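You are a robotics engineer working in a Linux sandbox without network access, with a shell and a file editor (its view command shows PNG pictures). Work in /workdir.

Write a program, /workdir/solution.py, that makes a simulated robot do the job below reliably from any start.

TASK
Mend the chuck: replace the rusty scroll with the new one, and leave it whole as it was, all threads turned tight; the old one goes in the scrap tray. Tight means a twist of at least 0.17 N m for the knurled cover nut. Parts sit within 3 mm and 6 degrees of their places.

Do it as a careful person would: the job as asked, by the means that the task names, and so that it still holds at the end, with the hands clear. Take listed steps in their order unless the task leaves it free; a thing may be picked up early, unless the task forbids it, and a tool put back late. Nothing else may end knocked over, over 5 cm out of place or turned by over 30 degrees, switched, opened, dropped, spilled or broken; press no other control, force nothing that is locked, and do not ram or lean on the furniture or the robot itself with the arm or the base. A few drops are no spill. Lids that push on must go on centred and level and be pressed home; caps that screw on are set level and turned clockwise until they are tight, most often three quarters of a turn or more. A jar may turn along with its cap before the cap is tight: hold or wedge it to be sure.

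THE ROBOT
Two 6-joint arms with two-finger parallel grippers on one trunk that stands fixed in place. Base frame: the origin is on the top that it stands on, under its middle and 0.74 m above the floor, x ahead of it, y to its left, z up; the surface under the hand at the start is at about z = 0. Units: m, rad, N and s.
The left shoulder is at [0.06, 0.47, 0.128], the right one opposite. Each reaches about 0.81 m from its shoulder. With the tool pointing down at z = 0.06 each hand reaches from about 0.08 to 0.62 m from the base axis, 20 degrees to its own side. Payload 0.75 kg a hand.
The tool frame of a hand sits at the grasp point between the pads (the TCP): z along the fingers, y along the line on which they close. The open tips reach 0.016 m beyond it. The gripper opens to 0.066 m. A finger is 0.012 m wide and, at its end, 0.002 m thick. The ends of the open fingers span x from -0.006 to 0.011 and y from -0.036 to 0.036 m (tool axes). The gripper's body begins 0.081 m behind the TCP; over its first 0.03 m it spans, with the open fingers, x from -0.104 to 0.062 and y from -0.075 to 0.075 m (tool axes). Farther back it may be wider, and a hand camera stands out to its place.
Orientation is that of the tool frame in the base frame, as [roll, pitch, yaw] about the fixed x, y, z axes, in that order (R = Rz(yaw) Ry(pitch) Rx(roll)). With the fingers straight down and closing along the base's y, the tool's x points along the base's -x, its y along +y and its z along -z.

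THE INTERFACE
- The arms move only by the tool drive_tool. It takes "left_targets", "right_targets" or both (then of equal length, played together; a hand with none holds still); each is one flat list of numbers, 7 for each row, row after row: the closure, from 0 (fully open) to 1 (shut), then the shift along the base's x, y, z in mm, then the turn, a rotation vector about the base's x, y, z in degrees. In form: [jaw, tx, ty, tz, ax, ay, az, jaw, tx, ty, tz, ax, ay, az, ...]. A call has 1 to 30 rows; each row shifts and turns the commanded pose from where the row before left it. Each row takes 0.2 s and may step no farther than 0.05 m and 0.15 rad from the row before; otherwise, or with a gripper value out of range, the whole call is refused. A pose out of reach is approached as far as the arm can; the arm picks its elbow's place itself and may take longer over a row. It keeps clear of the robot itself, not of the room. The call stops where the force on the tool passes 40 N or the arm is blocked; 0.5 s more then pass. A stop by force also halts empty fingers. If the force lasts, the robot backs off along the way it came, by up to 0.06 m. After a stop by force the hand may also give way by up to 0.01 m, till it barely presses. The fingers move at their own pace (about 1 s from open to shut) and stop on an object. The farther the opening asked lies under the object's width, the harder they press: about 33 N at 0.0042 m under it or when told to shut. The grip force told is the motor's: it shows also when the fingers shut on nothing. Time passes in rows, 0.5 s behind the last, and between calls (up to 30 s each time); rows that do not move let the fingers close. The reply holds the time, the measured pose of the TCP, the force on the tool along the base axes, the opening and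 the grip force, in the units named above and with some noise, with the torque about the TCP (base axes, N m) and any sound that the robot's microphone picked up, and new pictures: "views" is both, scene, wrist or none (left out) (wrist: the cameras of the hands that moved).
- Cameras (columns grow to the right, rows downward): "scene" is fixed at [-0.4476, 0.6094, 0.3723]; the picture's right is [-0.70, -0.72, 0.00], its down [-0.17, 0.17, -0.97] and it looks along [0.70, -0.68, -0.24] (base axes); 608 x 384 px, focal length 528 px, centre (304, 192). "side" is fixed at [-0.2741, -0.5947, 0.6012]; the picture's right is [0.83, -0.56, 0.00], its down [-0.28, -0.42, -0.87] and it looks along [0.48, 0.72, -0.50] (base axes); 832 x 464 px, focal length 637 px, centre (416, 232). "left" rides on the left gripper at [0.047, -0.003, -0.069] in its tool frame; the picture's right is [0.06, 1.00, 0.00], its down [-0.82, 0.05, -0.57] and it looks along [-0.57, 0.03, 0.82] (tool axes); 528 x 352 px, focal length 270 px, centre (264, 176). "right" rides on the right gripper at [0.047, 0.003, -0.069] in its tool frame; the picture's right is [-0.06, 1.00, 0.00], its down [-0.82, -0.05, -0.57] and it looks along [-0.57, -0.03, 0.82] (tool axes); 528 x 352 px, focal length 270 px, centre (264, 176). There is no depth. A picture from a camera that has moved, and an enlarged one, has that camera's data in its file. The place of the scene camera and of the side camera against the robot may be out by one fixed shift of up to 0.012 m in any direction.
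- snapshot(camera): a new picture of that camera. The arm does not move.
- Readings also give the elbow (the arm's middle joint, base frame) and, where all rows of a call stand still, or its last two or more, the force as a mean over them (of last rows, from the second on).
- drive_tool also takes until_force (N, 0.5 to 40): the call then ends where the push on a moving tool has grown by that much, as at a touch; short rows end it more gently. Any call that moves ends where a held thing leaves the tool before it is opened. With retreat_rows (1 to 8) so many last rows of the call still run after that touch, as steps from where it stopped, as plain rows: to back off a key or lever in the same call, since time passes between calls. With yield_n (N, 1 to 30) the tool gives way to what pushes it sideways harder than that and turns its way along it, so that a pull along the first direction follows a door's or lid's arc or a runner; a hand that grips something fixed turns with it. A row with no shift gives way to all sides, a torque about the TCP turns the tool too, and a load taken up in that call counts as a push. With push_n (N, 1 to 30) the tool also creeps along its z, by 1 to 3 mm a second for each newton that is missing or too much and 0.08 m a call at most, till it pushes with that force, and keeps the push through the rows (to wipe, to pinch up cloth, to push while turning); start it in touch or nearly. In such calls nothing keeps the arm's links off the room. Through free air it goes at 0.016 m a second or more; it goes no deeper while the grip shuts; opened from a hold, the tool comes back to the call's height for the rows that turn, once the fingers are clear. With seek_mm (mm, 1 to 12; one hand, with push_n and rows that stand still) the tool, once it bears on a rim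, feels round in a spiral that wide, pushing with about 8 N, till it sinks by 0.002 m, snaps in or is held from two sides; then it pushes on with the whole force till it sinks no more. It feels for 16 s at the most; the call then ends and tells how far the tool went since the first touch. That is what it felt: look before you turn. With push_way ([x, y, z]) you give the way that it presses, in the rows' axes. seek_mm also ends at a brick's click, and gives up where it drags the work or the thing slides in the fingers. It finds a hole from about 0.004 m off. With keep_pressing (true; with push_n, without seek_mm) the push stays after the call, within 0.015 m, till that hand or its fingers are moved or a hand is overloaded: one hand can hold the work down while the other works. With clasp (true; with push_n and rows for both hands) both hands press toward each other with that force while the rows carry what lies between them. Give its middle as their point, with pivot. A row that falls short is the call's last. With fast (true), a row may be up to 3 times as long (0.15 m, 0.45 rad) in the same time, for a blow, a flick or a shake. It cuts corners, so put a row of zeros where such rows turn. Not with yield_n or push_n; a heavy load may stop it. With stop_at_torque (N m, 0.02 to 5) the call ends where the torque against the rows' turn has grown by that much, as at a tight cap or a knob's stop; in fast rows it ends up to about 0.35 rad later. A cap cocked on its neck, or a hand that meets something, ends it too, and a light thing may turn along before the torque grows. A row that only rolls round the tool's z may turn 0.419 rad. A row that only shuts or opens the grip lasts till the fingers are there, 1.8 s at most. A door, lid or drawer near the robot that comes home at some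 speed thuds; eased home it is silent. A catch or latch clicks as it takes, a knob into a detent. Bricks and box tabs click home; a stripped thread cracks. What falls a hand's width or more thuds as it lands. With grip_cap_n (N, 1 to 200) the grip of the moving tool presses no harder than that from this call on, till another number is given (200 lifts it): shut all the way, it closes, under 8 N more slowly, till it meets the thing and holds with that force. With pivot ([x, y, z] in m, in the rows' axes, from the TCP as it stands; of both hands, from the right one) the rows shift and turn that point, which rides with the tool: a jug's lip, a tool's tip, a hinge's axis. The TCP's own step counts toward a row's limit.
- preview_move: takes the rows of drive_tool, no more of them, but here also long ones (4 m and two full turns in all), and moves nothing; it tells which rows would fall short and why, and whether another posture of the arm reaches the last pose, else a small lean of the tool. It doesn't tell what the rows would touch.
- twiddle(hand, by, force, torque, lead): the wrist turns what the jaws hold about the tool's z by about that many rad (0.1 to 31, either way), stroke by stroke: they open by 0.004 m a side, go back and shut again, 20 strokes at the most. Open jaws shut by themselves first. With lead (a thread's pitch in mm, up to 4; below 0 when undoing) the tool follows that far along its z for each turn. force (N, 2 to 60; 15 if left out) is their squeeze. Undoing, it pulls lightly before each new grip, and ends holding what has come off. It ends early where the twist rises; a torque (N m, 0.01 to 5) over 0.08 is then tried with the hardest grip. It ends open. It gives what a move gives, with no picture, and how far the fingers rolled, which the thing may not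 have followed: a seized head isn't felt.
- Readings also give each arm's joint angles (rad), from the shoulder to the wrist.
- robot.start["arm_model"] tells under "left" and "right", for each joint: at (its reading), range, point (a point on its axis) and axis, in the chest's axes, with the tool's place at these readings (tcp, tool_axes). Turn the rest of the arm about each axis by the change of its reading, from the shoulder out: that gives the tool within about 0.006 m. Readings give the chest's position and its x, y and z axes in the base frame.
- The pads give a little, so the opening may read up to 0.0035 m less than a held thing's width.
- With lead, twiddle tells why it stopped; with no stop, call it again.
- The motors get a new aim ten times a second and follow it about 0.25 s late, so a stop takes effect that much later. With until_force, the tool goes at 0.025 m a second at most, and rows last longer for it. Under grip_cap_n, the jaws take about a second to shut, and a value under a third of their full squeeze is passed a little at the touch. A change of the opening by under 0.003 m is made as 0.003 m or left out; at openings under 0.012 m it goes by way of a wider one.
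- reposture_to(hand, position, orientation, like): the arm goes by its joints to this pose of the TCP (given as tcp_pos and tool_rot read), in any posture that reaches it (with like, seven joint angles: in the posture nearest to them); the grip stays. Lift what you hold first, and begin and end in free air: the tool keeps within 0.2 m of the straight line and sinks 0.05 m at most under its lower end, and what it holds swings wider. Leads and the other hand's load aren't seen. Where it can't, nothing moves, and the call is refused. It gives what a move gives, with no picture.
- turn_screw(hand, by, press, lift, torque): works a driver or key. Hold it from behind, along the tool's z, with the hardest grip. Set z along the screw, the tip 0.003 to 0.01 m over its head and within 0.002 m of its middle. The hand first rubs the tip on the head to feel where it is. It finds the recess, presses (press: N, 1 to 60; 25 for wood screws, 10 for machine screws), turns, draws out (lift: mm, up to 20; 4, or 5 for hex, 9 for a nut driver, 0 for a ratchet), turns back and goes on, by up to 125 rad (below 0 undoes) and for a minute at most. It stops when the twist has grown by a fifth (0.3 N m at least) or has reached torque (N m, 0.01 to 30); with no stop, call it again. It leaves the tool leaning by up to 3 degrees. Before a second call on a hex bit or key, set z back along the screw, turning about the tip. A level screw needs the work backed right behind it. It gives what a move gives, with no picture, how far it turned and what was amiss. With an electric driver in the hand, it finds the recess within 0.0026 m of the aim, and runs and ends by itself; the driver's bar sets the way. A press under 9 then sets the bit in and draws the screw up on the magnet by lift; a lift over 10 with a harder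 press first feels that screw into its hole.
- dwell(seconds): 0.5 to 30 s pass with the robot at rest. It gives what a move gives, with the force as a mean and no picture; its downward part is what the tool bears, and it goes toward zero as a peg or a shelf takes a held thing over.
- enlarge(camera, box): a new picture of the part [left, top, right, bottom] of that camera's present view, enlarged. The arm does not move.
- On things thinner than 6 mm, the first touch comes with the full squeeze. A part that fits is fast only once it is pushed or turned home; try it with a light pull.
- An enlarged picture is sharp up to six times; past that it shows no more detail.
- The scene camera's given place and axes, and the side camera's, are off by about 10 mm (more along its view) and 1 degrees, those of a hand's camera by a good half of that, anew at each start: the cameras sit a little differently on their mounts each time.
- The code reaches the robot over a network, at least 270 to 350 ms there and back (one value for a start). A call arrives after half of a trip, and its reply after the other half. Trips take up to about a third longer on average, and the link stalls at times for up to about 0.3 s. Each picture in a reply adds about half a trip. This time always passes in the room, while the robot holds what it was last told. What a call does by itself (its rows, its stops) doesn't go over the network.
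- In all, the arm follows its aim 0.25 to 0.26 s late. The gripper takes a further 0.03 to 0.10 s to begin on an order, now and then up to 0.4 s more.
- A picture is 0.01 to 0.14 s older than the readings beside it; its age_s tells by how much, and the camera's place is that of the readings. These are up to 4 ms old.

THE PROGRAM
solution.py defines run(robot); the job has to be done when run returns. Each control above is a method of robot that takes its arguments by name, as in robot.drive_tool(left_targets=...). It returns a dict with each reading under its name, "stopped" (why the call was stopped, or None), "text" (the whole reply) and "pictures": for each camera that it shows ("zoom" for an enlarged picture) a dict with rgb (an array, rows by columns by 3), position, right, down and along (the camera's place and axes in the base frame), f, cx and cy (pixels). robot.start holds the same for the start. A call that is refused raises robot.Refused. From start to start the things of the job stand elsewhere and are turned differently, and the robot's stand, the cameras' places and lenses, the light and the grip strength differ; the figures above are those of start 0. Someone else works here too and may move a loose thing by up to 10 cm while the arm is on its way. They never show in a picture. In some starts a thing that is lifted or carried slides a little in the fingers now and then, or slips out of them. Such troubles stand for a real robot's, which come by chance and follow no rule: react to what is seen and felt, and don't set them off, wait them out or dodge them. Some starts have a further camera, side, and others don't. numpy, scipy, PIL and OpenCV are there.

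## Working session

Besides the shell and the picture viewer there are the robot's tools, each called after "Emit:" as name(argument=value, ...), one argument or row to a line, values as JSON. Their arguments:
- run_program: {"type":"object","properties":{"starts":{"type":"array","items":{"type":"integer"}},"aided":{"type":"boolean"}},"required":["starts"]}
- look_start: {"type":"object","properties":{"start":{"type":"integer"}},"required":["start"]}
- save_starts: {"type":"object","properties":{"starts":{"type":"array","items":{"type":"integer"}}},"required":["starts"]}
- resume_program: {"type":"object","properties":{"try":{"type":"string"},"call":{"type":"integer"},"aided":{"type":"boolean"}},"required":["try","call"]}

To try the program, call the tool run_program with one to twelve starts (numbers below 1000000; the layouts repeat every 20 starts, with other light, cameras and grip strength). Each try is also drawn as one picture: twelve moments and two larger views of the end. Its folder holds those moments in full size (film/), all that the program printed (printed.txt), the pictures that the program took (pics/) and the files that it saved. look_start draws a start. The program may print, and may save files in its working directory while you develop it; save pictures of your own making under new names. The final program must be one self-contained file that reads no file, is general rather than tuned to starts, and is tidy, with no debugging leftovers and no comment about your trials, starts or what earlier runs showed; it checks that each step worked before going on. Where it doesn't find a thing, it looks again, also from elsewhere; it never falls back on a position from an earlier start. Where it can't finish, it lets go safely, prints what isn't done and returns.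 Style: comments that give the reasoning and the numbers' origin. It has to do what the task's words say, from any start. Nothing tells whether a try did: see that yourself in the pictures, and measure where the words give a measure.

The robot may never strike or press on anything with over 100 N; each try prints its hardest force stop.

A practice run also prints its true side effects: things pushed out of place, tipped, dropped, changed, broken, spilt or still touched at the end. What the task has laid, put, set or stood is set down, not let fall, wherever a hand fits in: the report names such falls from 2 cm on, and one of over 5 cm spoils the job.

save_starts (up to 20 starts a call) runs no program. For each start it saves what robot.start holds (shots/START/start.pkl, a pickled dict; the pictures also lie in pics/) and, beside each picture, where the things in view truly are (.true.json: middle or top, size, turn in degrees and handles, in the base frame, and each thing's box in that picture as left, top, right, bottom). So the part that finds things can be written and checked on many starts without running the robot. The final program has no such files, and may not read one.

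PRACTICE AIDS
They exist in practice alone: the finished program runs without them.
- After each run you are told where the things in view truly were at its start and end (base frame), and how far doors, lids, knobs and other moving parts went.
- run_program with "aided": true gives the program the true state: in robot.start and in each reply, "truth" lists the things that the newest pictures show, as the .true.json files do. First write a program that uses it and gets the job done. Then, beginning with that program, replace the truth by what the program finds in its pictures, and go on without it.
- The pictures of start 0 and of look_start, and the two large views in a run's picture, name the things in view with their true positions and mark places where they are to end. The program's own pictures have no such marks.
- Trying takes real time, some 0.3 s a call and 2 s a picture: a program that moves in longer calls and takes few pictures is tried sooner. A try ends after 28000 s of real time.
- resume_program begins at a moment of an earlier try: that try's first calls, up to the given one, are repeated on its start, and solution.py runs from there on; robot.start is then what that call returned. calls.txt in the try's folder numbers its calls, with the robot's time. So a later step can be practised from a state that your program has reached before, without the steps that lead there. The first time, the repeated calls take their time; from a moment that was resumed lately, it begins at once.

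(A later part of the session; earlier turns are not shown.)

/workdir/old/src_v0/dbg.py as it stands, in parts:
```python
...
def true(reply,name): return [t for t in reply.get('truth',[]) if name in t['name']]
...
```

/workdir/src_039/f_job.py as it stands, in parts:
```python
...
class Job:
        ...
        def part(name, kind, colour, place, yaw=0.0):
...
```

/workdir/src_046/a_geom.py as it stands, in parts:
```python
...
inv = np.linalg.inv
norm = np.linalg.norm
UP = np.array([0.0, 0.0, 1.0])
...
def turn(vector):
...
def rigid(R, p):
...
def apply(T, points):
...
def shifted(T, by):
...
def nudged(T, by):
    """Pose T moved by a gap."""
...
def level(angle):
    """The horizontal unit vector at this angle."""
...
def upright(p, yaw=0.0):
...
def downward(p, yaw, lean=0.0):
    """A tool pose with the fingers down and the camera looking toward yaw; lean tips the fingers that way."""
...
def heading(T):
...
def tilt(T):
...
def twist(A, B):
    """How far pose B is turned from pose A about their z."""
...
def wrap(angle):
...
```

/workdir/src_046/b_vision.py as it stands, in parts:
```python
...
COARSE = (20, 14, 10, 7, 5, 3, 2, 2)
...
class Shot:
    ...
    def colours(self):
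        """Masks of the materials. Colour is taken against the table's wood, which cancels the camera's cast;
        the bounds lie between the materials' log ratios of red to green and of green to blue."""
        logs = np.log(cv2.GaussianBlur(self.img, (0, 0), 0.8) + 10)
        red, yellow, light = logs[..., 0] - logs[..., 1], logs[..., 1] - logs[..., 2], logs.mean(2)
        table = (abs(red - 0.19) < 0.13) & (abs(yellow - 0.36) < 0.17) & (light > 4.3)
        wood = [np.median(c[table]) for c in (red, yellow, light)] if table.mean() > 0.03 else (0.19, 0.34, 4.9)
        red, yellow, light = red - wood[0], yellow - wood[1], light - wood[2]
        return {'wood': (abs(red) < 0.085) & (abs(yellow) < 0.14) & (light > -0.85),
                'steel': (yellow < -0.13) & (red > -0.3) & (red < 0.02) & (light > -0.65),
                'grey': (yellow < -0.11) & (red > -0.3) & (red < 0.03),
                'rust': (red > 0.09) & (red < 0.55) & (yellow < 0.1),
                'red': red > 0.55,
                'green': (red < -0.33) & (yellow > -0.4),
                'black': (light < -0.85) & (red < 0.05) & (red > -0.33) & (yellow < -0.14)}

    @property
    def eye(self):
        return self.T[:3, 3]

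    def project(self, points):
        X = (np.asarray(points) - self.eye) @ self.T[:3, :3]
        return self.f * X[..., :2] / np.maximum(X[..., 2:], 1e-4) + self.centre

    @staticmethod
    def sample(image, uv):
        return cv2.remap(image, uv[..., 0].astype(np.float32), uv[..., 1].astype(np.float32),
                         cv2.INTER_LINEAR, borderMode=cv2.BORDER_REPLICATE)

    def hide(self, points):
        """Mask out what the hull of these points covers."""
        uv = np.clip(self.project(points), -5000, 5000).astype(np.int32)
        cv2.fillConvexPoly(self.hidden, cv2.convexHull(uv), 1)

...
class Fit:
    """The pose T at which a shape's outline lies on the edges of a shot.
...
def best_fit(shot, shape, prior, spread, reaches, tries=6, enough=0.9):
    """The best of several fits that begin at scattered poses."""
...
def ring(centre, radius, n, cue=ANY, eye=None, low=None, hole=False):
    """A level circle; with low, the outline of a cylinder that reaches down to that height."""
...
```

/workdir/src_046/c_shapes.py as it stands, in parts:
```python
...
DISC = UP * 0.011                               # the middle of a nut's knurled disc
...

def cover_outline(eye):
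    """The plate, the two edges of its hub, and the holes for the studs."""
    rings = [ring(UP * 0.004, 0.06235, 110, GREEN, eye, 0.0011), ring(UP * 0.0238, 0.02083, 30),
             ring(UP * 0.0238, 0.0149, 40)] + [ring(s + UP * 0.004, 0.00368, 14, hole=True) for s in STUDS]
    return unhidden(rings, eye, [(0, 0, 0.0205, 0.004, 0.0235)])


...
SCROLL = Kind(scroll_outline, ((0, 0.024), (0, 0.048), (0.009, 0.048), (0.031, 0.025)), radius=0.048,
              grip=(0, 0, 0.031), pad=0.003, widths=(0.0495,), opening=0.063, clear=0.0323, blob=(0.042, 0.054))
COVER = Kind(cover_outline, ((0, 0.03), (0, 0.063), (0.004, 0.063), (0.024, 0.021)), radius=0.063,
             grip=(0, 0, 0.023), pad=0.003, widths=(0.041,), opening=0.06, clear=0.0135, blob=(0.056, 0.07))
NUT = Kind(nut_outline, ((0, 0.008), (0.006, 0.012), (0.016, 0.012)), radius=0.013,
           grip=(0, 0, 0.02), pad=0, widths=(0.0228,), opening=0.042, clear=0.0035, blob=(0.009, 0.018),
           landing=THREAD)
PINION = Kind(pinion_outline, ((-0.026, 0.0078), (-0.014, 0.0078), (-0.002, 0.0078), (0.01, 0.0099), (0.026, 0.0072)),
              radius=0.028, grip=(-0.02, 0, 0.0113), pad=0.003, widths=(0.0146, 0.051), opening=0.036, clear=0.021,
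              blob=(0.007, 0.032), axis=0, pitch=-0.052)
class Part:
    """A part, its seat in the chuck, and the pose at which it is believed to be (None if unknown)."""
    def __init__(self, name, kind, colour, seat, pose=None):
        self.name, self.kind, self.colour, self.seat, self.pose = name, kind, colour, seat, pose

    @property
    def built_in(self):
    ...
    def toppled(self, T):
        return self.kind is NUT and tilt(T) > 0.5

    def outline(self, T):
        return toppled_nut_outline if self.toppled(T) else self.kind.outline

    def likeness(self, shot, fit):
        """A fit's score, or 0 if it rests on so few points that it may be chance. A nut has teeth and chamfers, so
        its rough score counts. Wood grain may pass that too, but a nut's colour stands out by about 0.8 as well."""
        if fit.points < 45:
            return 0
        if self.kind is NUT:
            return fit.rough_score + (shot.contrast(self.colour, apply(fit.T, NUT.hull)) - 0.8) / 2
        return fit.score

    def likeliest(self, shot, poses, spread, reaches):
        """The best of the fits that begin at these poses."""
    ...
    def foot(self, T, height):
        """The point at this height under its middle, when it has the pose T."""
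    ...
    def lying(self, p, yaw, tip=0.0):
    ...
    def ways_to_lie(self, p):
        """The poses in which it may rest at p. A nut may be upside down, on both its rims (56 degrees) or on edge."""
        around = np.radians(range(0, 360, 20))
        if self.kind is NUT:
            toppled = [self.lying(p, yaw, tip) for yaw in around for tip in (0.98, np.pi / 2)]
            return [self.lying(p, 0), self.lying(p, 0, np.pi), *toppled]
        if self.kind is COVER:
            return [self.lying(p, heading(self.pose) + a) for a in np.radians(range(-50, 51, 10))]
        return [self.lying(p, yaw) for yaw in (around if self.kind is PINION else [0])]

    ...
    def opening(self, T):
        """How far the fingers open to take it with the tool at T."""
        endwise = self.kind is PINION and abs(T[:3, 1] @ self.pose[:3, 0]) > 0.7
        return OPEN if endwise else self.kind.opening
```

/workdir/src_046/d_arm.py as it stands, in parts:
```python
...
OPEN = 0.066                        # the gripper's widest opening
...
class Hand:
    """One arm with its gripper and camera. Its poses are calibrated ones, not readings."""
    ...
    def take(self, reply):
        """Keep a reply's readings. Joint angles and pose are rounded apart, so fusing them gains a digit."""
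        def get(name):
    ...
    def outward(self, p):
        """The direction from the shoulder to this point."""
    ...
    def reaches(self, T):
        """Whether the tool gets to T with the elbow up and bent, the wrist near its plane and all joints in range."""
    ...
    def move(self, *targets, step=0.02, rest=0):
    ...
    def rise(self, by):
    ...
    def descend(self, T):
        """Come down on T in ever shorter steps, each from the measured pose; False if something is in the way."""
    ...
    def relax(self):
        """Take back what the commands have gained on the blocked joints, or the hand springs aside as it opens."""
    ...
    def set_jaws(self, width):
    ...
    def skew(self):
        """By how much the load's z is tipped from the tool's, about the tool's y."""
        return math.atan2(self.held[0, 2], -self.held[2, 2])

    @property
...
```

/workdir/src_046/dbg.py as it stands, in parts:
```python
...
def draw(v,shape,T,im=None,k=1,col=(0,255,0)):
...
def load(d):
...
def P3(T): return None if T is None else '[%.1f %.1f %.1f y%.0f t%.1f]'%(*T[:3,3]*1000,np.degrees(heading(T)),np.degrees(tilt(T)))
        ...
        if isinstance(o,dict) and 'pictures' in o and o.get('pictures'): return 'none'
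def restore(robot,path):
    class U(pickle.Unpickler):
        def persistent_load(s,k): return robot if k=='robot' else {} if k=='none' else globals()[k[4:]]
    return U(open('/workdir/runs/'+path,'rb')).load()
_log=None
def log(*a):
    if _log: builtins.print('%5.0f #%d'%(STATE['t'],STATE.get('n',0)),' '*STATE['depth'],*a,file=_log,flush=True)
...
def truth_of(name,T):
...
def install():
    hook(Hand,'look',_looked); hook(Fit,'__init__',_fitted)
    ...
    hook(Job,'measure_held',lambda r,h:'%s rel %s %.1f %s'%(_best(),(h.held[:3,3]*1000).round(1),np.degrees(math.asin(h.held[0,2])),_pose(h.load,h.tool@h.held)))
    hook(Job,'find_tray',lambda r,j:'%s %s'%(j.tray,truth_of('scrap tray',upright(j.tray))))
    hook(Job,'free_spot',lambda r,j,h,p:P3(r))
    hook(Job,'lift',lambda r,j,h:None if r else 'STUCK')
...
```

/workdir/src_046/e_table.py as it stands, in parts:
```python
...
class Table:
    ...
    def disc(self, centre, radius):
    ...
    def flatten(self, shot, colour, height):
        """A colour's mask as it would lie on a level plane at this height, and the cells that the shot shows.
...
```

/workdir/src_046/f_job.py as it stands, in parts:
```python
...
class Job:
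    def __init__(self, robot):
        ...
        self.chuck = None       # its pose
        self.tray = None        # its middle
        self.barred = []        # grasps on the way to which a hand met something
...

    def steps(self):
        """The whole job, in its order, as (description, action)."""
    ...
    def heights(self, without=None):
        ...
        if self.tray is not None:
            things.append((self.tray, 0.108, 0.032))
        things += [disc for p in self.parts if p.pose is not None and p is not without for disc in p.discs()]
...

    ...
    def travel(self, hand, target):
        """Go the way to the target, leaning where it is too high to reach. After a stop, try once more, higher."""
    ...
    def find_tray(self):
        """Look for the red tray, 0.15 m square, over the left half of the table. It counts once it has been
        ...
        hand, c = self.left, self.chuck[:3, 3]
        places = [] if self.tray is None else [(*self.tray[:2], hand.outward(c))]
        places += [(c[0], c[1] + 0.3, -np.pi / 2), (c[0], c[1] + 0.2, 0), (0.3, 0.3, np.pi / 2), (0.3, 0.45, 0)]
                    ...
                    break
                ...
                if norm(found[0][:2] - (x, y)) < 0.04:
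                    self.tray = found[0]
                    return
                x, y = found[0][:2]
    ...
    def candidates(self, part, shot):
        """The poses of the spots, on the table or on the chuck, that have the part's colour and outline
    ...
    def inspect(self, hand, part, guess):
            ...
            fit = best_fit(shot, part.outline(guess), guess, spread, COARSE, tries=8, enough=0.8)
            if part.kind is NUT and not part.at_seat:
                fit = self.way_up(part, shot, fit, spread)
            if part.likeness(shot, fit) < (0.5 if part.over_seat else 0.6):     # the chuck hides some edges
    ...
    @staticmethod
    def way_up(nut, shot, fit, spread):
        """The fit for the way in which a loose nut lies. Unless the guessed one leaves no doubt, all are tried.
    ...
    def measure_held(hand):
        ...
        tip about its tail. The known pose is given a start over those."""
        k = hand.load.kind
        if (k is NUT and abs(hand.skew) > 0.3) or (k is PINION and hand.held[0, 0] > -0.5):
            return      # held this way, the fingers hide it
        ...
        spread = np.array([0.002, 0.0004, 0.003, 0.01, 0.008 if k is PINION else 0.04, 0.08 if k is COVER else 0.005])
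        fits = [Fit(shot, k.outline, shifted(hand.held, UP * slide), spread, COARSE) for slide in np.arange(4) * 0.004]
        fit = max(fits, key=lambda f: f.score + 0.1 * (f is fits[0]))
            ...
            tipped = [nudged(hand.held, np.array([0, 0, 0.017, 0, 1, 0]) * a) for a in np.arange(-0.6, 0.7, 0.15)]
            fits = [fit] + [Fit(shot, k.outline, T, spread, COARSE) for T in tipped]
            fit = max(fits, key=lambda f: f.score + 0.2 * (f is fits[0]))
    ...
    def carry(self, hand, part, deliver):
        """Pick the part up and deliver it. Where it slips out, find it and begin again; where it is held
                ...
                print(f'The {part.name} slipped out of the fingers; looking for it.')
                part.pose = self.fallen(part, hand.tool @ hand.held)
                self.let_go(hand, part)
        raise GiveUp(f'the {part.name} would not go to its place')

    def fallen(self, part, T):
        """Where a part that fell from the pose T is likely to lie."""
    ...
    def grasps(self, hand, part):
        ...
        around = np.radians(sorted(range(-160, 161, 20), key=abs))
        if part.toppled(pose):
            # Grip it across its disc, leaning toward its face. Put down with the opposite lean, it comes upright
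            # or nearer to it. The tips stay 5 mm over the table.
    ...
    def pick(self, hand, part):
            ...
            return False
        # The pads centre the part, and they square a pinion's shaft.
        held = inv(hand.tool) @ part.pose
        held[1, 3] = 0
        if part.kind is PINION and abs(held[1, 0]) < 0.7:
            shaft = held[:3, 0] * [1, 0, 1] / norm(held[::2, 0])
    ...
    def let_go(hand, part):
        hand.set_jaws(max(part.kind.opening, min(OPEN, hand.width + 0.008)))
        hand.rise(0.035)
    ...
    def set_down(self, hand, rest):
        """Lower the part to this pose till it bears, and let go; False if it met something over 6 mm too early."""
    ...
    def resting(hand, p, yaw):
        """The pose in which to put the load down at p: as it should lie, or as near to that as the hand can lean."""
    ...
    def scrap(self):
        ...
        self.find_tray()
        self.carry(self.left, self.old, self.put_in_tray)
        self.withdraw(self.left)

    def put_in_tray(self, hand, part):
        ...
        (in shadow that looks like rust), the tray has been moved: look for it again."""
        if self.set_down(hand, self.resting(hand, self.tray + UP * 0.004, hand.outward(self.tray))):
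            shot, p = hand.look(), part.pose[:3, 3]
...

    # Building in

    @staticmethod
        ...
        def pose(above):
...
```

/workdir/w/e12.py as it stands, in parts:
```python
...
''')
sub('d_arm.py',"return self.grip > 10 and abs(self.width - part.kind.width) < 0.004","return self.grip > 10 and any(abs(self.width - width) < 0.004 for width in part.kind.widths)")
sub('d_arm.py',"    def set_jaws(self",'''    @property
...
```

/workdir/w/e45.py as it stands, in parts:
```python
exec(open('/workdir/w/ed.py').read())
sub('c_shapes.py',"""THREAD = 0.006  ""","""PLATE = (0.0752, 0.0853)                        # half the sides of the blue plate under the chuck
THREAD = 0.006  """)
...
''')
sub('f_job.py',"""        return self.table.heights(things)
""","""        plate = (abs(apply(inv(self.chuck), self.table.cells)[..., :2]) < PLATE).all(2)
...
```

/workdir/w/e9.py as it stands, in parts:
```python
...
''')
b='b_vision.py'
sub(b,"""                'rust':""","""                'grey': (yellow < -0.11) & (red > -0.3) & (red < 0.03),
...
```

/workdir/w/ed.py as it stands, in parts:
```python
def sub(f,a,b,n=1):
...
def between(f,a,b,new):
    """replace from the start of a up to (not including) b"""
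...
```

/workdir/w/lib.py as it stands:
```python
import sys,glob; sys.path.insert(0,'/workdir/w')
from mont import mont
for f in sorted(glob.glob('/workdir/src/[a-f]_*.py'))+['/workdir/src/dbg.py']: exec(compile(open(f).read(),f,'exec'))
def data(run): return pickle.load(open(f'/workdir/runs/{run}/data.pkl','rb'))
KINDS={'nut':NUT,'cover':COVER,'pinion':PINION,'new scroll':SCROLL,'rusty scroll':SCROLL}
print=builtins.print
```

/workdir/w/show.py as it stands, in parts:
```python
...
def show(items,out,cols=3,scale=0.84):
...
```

```bash
cd /workdir && awk '/== 9 put/,0' runs/044_start400/log.txt | cut -c1-150 | head -30; python3 - <<'E'
exec(open('/workdir/w/lib.py').read())
D,x=data('044_start400')
for i,d in enumerate(D):
    if d['side']=='left' and d['t']>900: print(i,d['tag'],round(d['t']),[(t['name'][:10],np.round(t['centre'],3).tolist(),round(t['yaw'])) for t in d['truth'] if t['name'] in('scrap tray',)])
E
python3 - <<'E'
import json,glob
for f in sorted(glob.glob('/workdir/shots/0/pics/*scene.true.json'))[:1]:
    for t in json.load(open(f)): 
        if 'scr' in t['name']: print({k:v for k,v in t.items() if k!='box'})
E
```

```text
  945 #575  == 9 put the rusty scroll in the scrap tray cp call 575
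  964 #584  find_tray [0.188 0.276 0.   ] true [200 280  16] y-90 t0
  974 #588    add_sighting left pic40 s0.84/176 was [ 0.2 -0.4 -0.5 -0.  -0.1 -0. ]
  993 #606    measure_held pic41 s0.64/127 rel [ 2.2 -0.1 30.2] 0.1 [165.3 -8.3 108.4 y3 t0.2] true [170   0 124] y-90 t0
  997 #607    STOP stopped in row 9 (left hand): the held thing left the tool; the commanded pose is now the measured one
  997 #607  The rusty scroll slipped out of the fingers; looking for it.
 1006 #612   inspect rusty scroll FAIL pic42 s0.19/162 [175.4 97.2 0.0 y7 t0.0]  d
 1066 #638   inspect rusty scroll ok pic50 s0.63/159 [127.3 305.3 22.7 y-2 t4.3] true [145 314  16] y-151 t180 d[-2.5 -1.2 12.8]
 1079 #648  pick FAIL w0.0000 g23
 1092 #656   inspect rusty scroll ok pic52 s0.78/104 [125.6 307.8 24.6 y1 t13.5] true [145 314  16] y-151 t180 d[-1.7  2.5  1.9]
 1105 #665  pick FAIL w0.0000 g26
 1112 #670   inspect rusty scroll ok pic53 s0.83/104 [124.9 309.0 25.1 y-0 t13.5] true [144 315  16] y-150 t180 d[-0.7  1.2  0.5]
 1123 #678  pick FAIL w0.0000 g22
 1130 #683   inspect rusty scroll ok pic54 s0.81/99 [125.3 309.4 25.2 y-0 t13.5] true [144 315  16] y-150 t180 d[0.4 0.4 0. ]
 1144 #693  pick FAIL w0.0000 g26
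 1151 #698   inspect rusty scroll ok pic55 s0.75/101 [124.4 313.1 25.5 y3 t13.7]  d[-0.9  3.7  0.4]
 1161 #705  pick FAIL w0.0000 g25
 1168 #710   inspect rusty scroll ok pic56 s0.73/98 [123.6 314.0 25.7 y4 t14.4]  d[-0.8  0.9  0.1]
 1178 #717  pick FAIL w0.0000 g26
 1184 #722   inspect rusty scroll ok pic57 s0.74/98 [123.2 313.8 25.8 y4 t14.7]  d[-0.4 -0.1  0.1]
 1194 #729  pick FAIL w0.0000 g26
 1201 #734   inspect rusty scroll ok pic58 s0.74/96 [123.0 314.0 26.0 y4 t14.5]  d[-0.1  0.1  0.2]
 1211 #741  pick FAIL w0.0000 g26
 1218 #746   inspect rusty scroll ok pic59 s0.80/94 [123.1 314.1 26.1 y4 t14.3]  d[0.  0.2 0.1]
 1228 #753  pick FAIL w0.0000 g20
 1235 #758   inspect rusty scroll ok pic60 s0.77/95 [122.4 313.5 26.7 y4 t14.4]  d[-0.7 -0.6  0.6]
 1247 #767  pick FAIL w0.0000 g26
 1254 #772   inspect rusty scroll ok pic61 s0.77/98 [123.1 314.3 26.7 y4 t14.5]  d[0.7 0.8 0. ]
 1267 #782  pick FAIL w0.0000 g24
 1275 #787   inspect rusty scroll ok pic62 s0.78/98 [122.8 314.3 26.4 y4 t14.8]  d[-0.2 -0.  -0.3]
36 find_tray 953 [('scrap tray', [0.2, 0.28, 0.016], -90)]
37 find_tray 956 [('scrap tray', [0.2, 0.28, 0.016], -90)]
38 find_tray 961 [('scrap tray', [0.2, 0.28, 0.016], -90)]
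39 find_tray 964 [('scrap tray', [0.2, 0.28, 0.016], -90)]
40 pick 974 [('scrap tray', [0.2, 0.28, 0.016], -90)]
41 measure_held 993 [('scrap tray', [0.2, 0.28, 0.016], -90)]
42 inspect 1006 [('scrap tray', [0.247, 0.407, 0.016], -133)]
43 find 1012 [('scrap tray', [0.247, 0.407, 0.016], -133)]
44 find 1019 []
45 find 1030 []
46 find 1037 [('scrap tray', [0.247, 0.407, 0.016], -133)]
47 find 1043 [('scrap tray', [0.247, 0.407, 0.016], -133)]
48 inspect 1054 [('scrap tray', [0.247, 0.407, 0.016], -133)]
49 inspect 1061 [('scrap tray', [0.247, 0.407, 0.016], -133)]
50 inspect 1066 [('scrap tray', [0.247, 0.407, 0.016], -133)]
51 inspect 1086 [('scrap tray', [0.247, 0.407, 0.016], -133)]
52 inspect 1092 [('scrap tray', [0.247, 0.407, 0.016], -133)]
53 inspect 1112 [('scrap tray', [0.247, 0.407, 0.016], -133)]
54 inspect 1130 [('scrap tray', [0.247, 0.407, 0.016], -133)]
55 inspect 1151 []
56 inspect 1168 []
57 inspect 1184 []
58 inspect 1201 []
59 inspect 1218 []
60 inspect 1235 []
61 inspect 1254 []
62 inspect 1275 []
63 inspect 1293 []Traceback (most recent call last):
  File "<stdin>", line 4, in <module>
TypeError: string indices must be integers, not 'str'
```

```bash
cd /workdir && cat > w/t_flip.py <<'E'
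exec(open('/workdir/w/lib.py').read())
D,x=data('044_start400')
def back(R=0.04736,r=0.01968,z=0.0,zi=0.0):
    def f(eye): return np.vstack([ring(UP*z,R,90),ring(UP*zi,r,48,hole=True)])
    return f
P=Part('rusty scroll',SCROLL,'rust',upright([0,0,0]))
ims=[]
for i in (43,46,47,48,49,50,51,52):
    v=load(D[i]); T0=P.lying(np.array([0.128,0.306,0]),0,np.pi)
    f=best_fit(v,back(),T0,np.array([0.008,0.008,0.004,0.03,0.03,0.1]),COARSE,tries=8)
    g=best_fit(v,scroll_outline,P.lying(np.array([0.128,0.306,0]),0),np.array([0.008,0.008,0.004,0.03,0.03,0.1]),COARSE,tries=8)
    print(i,D[i]['tag'],'flip %.2f/%d'%(f.score,f.points),P3(f.T),'up %.2f/%d'%(g.score,g.points),P3(g.T))
    if i in(46,48,49,50,51,52): ims.append(cv2.resize(draw(v,back(),f.T,k=2),(440,293),interpolation=cv2.INTER_AREA))
cv2.imwrite('/workdir/w/show.png',np.vstack([np.hstack(ims[:3]),np.hstack(ims[3:])]))
E
python3 w/t_flip.py
```

```text
43 find flip 0.00/0 [128.0 306.0 31.0 y180 t180.0] up 0.00/0 [128.0 306.0 0.0 y0 t0.0]
46 find flip 0.00/0 [128.0 306.0 31.0 y180 t180.0] up 0.00/0 [128.0 306.0 0.0 y0 t0.0]
47 find flip 0.97/95 [124.6 305.1 29.9 y-180 t179.6] up 0.56/128 [124.4 305.2 -2.4 y0 t0.8]
48 inspect flip 0.95/138 [126.5 304.5 32.0 y180 t179.9] up 0.55/186 [128.6 304.4 6.6 y0 t0.6]
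49 inspect flip 0.95/117 [127.7 303.2 31.8 y180 t178.9] up 0.54/163 [127.9 302.6 0.2 y-0 t0.5]
50 inspect flip 0.91/112 [127.3 304.5 32.0 y-180 t179.4] up 0.62/160 [126.6 302.5 -0.5 y-0 t3.0]
51 inspect flip 0.98/110 [127.2 304.4 32.0 y-180 t179.1] up 0.62/158 [126.8 302.4 -0.8 y-0 t2.9]
52 inspect flip 0.95/85 [126.5 305.0 32.5 y-180 t179.8] up 0.67/113 [126.8 301.8 -0.9 y-0 t3.8]
```

View /workdir/w/show.png

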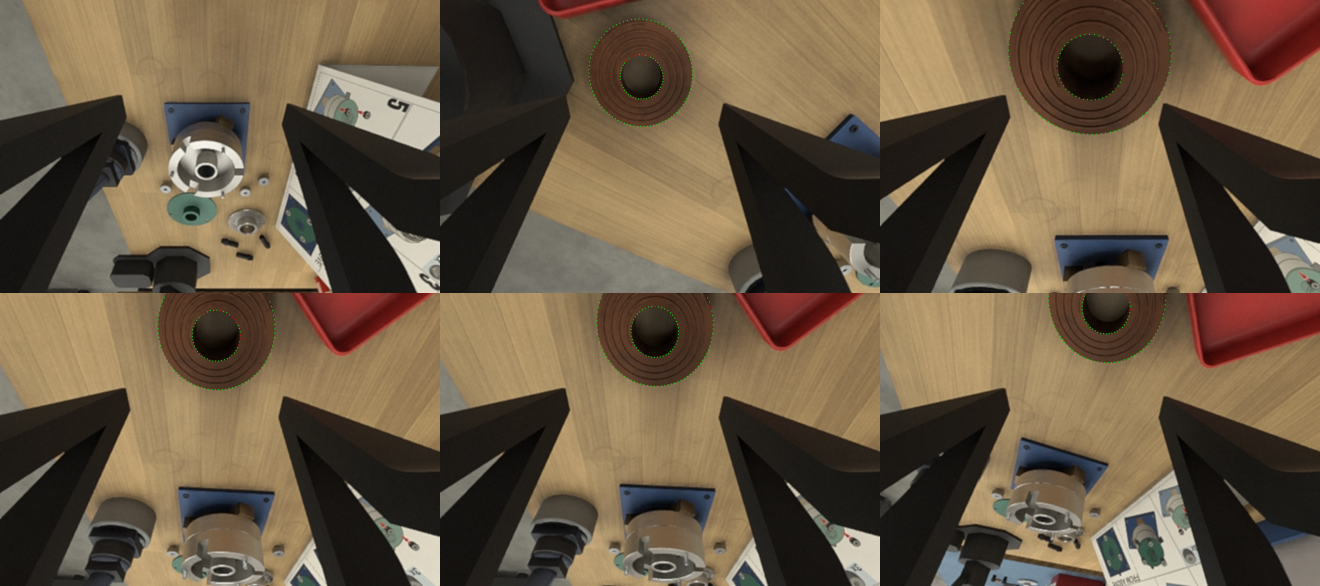

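```bash
cd /workdir && cat > w/e48.py <<'E'
exec(open('/workdir/w/ed.py').read())
# vision
sub('b_vision.py',"""'red': red > 0.55,""","""'red': ndimage.binary_fill_holes(red > 0.55),       # the tray, with whatever lies in it""")
# shapes
sub('c_shapes.py','''def cover_outline(eye):''','''def toppled_scroll_outline(eye):
    """The edge and the bore of the spiral face."""
    return np.vstack([ring(UP * 0, 0.04736, 90), ring(UP * 0, 0.01968, 48, hole=True)])


def cover_outline(eye):''')
sub('c_shapes.py',"widths=(0.0495,), opening=0.063, clear=0.0323, blob=(0.042, 0.054))","widths=(0.0495, 0.028), opening=0.063, clear=0.0323, blob=(0.042, 0.054))")
sub('c_shapes.py',"""        self.name, self.kind, self.colour, self.seat, self.pose = name, kind, colour, seat, pose
""","""        self.name, self.kind, self.colour, self.seat, self.pose = name, kind, colour, seat, pose
        self.has_fallen = False
""")
sub('c_shapes.py',"""        return self.kind is NUT and tilt(T) > 0.5

    def outline(self, T):
        return toppled_nut_outline if self.toppled(T) else self.kind.outline
""","""        return tilt(T) > {NUT: 0.5, SCROLL: np.pi / 2}.get(self.kind, np.inf)

    def outline(self, T):
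        if self.toppled(T):
            return toppled_nut_outline if self.kind is NUT else toppled_scroll_outline
        return self.kind.outline
""")
sub('c_shapes.py','''a nut's colour stands out by about 0.8 as well."""''','''a nut's colour stands out by about 0.8 as well.
        A scroll's spiral face has only two edges, which fit more easily than the three of its hub's side."""''')
sub('c_shapes.py',"""        return fit.score

    def likeliest""","""        return fit.score - 0.12 * self.toppled(fit.T)

    def likeliest""")
sub('c_shapes.py',"""        if self.kind is COVER:
            return [self.lying(p, heading""","""        if self.colour == 'rust':       # it will do for scrap either way up
            return [self.lying(p, 0), self.lying(p, 0, np.pi)]
        if self.kind is COVER:
            return [self.lying(p, heading""")
sub('c_shapes.py',"""        endwise = self.kind is PINION and abs(T[:3, 1] @ self.pose[:3, 0]) > 0.7
        return OPEN if endwise else self.kind.opening
""","""        if self.kind is PINION and abs(T[:3, 1] @ self.pose[:3, 0]) > 0.7:
            return OPEN
        return 0.046 if self.kind is SCROLL and self.toppled(self.pose) else self.kind.opening
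""")
# arm
sub('d_arm.py','''about the tool's y."""
        return math.atan2(self.held[0, 2], -self.held[2, 2])
''','''about the tool's y; a scroll may be either way up."""
        x, _, z = self.held[:3, 2]
        return math.atan(x / -z) if self.load.kind is SCROLL else math.atan2(x, -z)
''')
# job
sub('f_job.py',"self.tray = None        # its middle","self.tray = None        # its pose, give or take a quarter turn")
sub('f_job.py',"things.append((self.tray, 0.108, 0.032))","things.append((self.tray[:3, 3], 0.108, 0.032))")
sub('f_job.py',"[(*self.tray[:2], hand.outward(c))]","[(*self.tray[:2, 3], hand.outward(c))]")
sub('f_job.py',"""                    self.tray = found[0]
""","""                    # Taken as complex numbers, the points of a square have fourth powers that tell its turn.
                    red = self.table.flatten(shot, 'red', 0.024)[0] & self.table.disc(found[0], 0.115)
                    points = (self.table.cells[red] - found[0]) @ [1, 1j, 0]
                    self.tray = upright(found[0], np.angle(-(points ** 4).sum()) / 4)
""")
sub('f_job.py',"if part.kind is NUT and not part.at_seat:\n                fit = self.way_up","if (part.kind is NUT or part is self.old) and not part.at_seat:\n                fit = self.way_up")
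between('f_job.py',"    def way_up(","    @staticmethod\n    def measure_held",'''    def way_up(part, shot, fit, spread):
        """The fit for the way in which a loose part lies. Unless the guessed one leaves no doubt, all are tried.
        Upside down a nut shows the same two circles as upright and more, so that reading is given a start."""
        fits = [fit]
        if fit.rough_score < 0.93:
            floor = apply(part.pose, part.kind.hull)[:, 2].min()
            fits.append(part.likeliest(shot, part.ways_to_lie(part.foot(fit.T, floor)), spread, COARSE))
        fit = max(fits, key=lambda f: part.likeness(shot, f))
        if part.kind is not NUT:
            return fit
        T = fit.T @ rigid(turn([0, np.pi, 0]), 2 * DISC)
        flipped = best_fit(shot, part.outline(T), T, spread, COARSE, tries=3)
        return max(fit, flipped, key=lambda f: part.likeness(shot, f) + 0.12 * (tilt(f.T) > 2.8))

''')
sub('f_job.py',"""        k = hand.load.kind
        if (k is NUT and abs(hand.skew)""","""        k, outline = hand.load.kind, hand.load.outline(hand.tool @ hand.held)
        if (k is NUT and abs(hand.skew)""")
sub('f_job.py',"Fit(shot, k.outline, shifted(hand.held, UP * slide)","Fit(shot, outline, shifted(hand.held, UP * slide)")
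sub('f_job.py',"Fit(shot, k.outline, T, spread, COARSE) for T in tipped","Fit(shot, outline, T, spread, COARSE) for T in tipped")
sub('f_job.py',"""                part.pose = self.fallen(part, hand.tool @ hand.held)
                self.let_go(hand, part)
""","""                part.pose, part.has_fallen = self.fallen(part, hand.tool @ hand.held), True
                self.let_go(hand, part)
                if part is self.old:        # it is heavy enough to shove the tray
                    self.find_tray()
""")
sub('f_job.py',"""        if part.toppled(pose):
            # Grip it across its disc""","""        if k is SCROLL and part.toppled(pose):
            # Its hub is out of reach, so one finger goes into the bore and the other outside the edge.
            face = pose @ rigid(turn([0, np.pi, 0]), -UP * 0.002)
            poses = [face @ downward([0, 0, 0], outward - heading(face) + a) for a in around]
            return [shifted(T, wall * T[:3, 1] - k.pad * T[:3, 0]) for T in poses for wall in (0.0335, -0.0335)]
        if part.toppled(pose):
            # Grip it across its disc""")
sub('f_job.py',"""        # The pads centre the part, and they square a pinion's shaft.
        held = inv(hand.tool) @ part.pose
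        held[1, 3] = 0
""","""        # The pads centre the part, unless they hold just its wall, and they square a pinion's shaft.
        held = inv(hand.tool) @ part.pose
        if abs(held[1, 3]) < 0.02:
            held[1, 3] = 0
""")
sub('f_job.py',"hand.set_jaws(max(part.kind.opening, min(OPEN, hand.width + 0.008)))","hand.set_jaws(max(part.opening(hand.tool), min(OPEN, hand.width + 0.008)))")
sub('f_job.py',"""        self.carry(self.left, self.old, self.put_in_tray)
""","""        place = self.tray
        self.carry(self.left, self.old, self.put_in_tray)
        if self.old.has_fallen:
            self.return_tray(self.left, place)
""")
sub('f_job.py',"""        if self.set_down(hand, self.resting(hand, self.tray + UP * 0.004, hand.outward(self.tray))):""",
"""        floor = self.tray[:3, 3] + UP * 0.004
        if self.set_down(hand, self.resting(hand, floor, hand.outward(floor))):""")
sub('f_job.py',"""    # Building in
""",'''    def return_tray(self, hand, place):
        """Drag the tray back till it is well within the 5 cm and 30 degrees that the task allows. It is pinched
        by the top 12 mm of a wall, at first of the one that faces its place, so that it trails the hand."""
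        for attempt in range(5):
            self.find_tray()
            p, angle = self.tray[:3, 3], wrap(4 * twist(self.tray, place)) / 4
            shift = place[:3, 3] - p
            if norm(shift) < 0.03 and abs(angle) < 0.3:
                return
            walls = sorted(heading(self.tray) + np.arange(4) * np.pi / 2, key=lambda a: -level(a) @ shift)
            wall = walls[attempt // 2]
            yaw = min(wall + np.pi / 2, wall - np.pi / 2, key=lambda a: abs(wrap(a - hand.outward(p))))
            T = downward(p + 0.073 * level(wall) + UP * 0.036, yaw)
            goal = downward(p + shift + 0.073 * level(wall + angle) + UP * 0.038, yaw + angle)
            if hand.reaches(T) and hand.reaches(goal):
                hand.set_jaws(0.026)
                self.travel(hand, shifted(T, UP * 0.03))
                if hand.descend(T):
                    hand.set_jaws(0)
                    hand.move(goal, step=0.005, rest=2)
                    hand.relax()
                hand.set_jaws(0.02)
                hand.rise(0.035)
                hand.set_jaws(OPEN)
        print('Not done: the scrap tray was shoved off its place and could not be put back.')

    # Building in
''')
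s=open('/workdir/src/dbg.py').read()
s=s.replace("""'%s %s'%(j.tray,truth_of('scrap tray',upright(j.tray)))""","""'%s %s'%(P3(j.tray),truth_of('scrap tray',j.tray))""")
s=s.replace("""def restore(robot,path):""","""def restore(robot,path):
    n,i,job=restore0(robot,path)
    if job.tray is not None and job.tray.shape==(3,): job.tray=upright(job.tray)
    for p in job.parts: p.has_fallen=getattr(p,'has_fallen',False)
    return n,i,job
def restore0(robot,path):""")
open('/workdir/src/dbg.py','w').write(s)
E
python3 w/e48.py && awk 'length>120' src/[a-f]_*.py; cat > w/t_flip2.py <<'E'
exec(open('/workdir/w/lib.py').read())
# way_up on all close looks at the rusty scroll, and tray yaw on all find_tray shots
for r in sorted(glob.glob('/workdir/runs/04[346]_*')):
    run=os.path.basename(r); D,x=data(run)
    ids=[i for i,d in enumerate(D) if d['side']=='left' and d['tag'] in('inspect','find')]
    if not ids: continue
    n,i,job=restore(None,run+'/cp_9.pkl'); P=job.old
    cov=[t for d in D for t in d['truth'] if 'back cover' in t['name']][0]['centre']; off=job.chuck[:3,3]-np.array(cov)*[1,1,0]
    for i in ids[:9]:
        d=D[i]; v=load(d); t=[t for t in d['truth'] if 'rusty' in t['name']]
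        if not t: continue
        t=t[0]; tl=round(t['tilt'])
        if d['tag']=='find':
            P.pose=P.seat.copy(); c=job.candidates(P,v); print(run,i,'find true tilt',tl,[P3(T) for T in c]); continue
        if 'fit' not in d: continue
        g=d['fit']; P.pose=g
        spread = np.r_[0.005, 0.005, 0.003, [0.06 if tilt(g) > 0.08 else 0.015] * 2, 0.1]
        f=best_fit(v,P.outline(g),g,spread,COARSE,tries=8,enough=0.8)
        floor=apply(g,SCROLL.hull)[:,2].min(); b=P.likeliest(v,P.ways_to_lie(P.foot(f.T,floor))[1:],spread,COARSE)
        w=job.way_up(P,v,f,spread)
        print(run,i,'true tilt',tl,'up %.2f flip %.2f'%(f.score,b.score),'-> t%.0f'%np.degrees(tilt(w.T)))
E
python3 w/t_flip2.py 2>&1 | cut -c1-140
```

```text
043_start401 40 true tilt 25 up 0.26 flip 0.21 -> t0
043_start401 41 find true tilt 25 ['[190.4 177.9 18.8 y0 t23.6]']
043_start401 42 true tilt 25 up 0.87 flip 0.20 -> t25
043_start401 43 true tilt 25 up 0.86 flip 0.34 -> t25
043_start406 43 true tilt 0 up 0.93 flip 0.50 -> t1
043_start412 41 true tilt 11 up 0.42 flip 0.51 -> t1
043_start412 42 find true tilt 11 []
043_start412 43 find true tilt 11 ['[108.0 -82.1 100.9 y-1 t10.9]']
043_start412 44 true tilt 11 up 0.83 flip 0.33 -> t11
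043_start417 42 true tilt 1 up 0.91 flip 0.52 -> t1
044_start400 44 find true tilt 180 []
044_start400 45 find true tilt 180 ['[122.2 309.8 31.4 y-180 t179.0]']
044_start400 47 find true tilt 180 ['[124.6 305.1 32.4 y180 t176.8]']
044_start400 50 true tilt 180 up 0.61 flip 0.44 -> t1
044_start415 41 true tilt 0 up 0.79 flip 0.51 -> t0
044_start416 44 true tilt 11 up 0.33 flip 0.35 -> t0
044_start416 45 find true tilt 11 []
044_start416 46 find true tilt 11 ['[171.1 -13.7 100.9 y-0 t10.8]']
044_start416 47 true tilt 11 up 0.85 flip 0.39 -> t11
044_start432 41 true tilt 25 up 0.38 flip 0.12 -> t2
044_start432 42 find true tilt 25 []
044_start432 43 find true tilt 25 []
044_start432 44 find true tilt 25 []
044_start432 45 find true tilt 25 []
044_start432 46 find true tilt 25 []
044_start432 48 find true tilt 25 []
044_start432 49 find true tilt 25 ['[119.6 124.9 19.6 y0 t24.4]']
046_start502 39 true tilt 4 up 0.36 flip 0.24 -> t1
046_start502 40 find true tilt 4 []
046_start502 41 true tilt 4 up 0.66 flip 0.57 -> t8
```

```bash
cd /workdir && python3 - <<'E'
exec(open('/workdir/w/ed.py').read())
sub('f_job.py',"floor = apply(part.pose, part.kind.hull)[:, 2].min()","floor = apply(part.pose, NUT.hull)[:, 2].min() if part.kind is NUT else 0")
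E
python3 w/t_flip2.py 2>&1 | grep -v find | cut -c1-140 | head -20
cat > w/x_flip.py <<'E'
# practice only: drop the rusty scroll over the chuck's edge, and later shove the tray
import random
LAST=9
INJ={'job':None,'done':False}
_init=Job.__init__
def init(self,robot): _init(self,robot); INJ['job']=self; random.seed(int(self.right.q.sum()*1e6)+int(robot.start['pictures']['right']['rgb'].sum()))
Job.__init__=init
_drive=Hand.drive
def drive(self,steps,**o):
    job=INJ['job']; part=self.load
    if part is job.old and not INJ['done']:
        T=self.tool; r0=random.uniform(0.035,0.075)
        for k,s in enumerate(steps):
            T=nudged(T,s); d=norm((T@self.held)[:2,3]-job.chuck[:2,3])
            if d>r0:
                INJ['done']=True; log('INJECT at r%.0f'%(d*1000))
                j=max(0,1-(self.width+0.008)/0.066)
                a=[[1.0 if i<k else j,*(s[:3]*1000),*np.degrees(s[3:])] for i,s in enumerate(steps[:k+4])]
                self.take(self.robot.drive_tool(**{self.side+'_targets':[float(x) for r in a for x in r]}))
                self.take(self.robot.drive_tool(**{self.side+'_targets':[j,0,0,0,0,0,0]*2}))
                return _drive(self,[np.zeros(6)]*2)
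    return _drive(self,steps,**o)
Hand.drive=drive
_ret=Job.return_tray
def ret(self,hand,place):
    log('RETURN to',P3(place)); _ret(self,hand,place)
    a=random.uniform(0.2,1.3); fake=upright(place[:3,3]+random.uniform(0.06,0.12)*level(a),heading(place)+random.uniform(-0.7,0.7))
    log('SHOVE to',P3(fake)); _ret(self,hand,fake); log('RETURN to',P3(place)); _ret(self,hand,place)
Job.return_tray=ret
E
./mk.sh w/x_flip.py
```

```text
043_start401 40 true tilt 25 up 0.26 flip 0.21 -> t0
043_start401 42 true tilt 25 up 0.87 flip 0.20 -> t25
043_start401 43 true tilt 25 up 0.86 flip 0.34 -> t25
043_start406 43 true tilt 0 up 0.93 flip 0.50 -> t1
043_start412 41 true tilt 11 up 0.42 flip 0.51 -> t1
043_start412 44 true tilt 11 up 0.83 flip 0.33 -> t11
043_start417 42 true tilt 1 up 0.91 flip 0.52 -> t1
044_start400 50 true tilt 180 up 0.61 flip 0.44 -> t180
044_start415 41 true tilt 0 up 0.79 flip 0.51 -> t0
044_start416 44 true tilt 11 up 0.33 flip 0.35 -> t1
044_start416 47 true tilt 11 up 0.85 flip 0.39 -> t11
044_start432 41 true tilt 25 up 0.38 flip 0.12 -> t2
046_start502 39 true tilt 4 up 0.36 flip 0.24 -> t1
046_start502 41 true tilt 4 up 0.66 flip 0.57 -> t8
```

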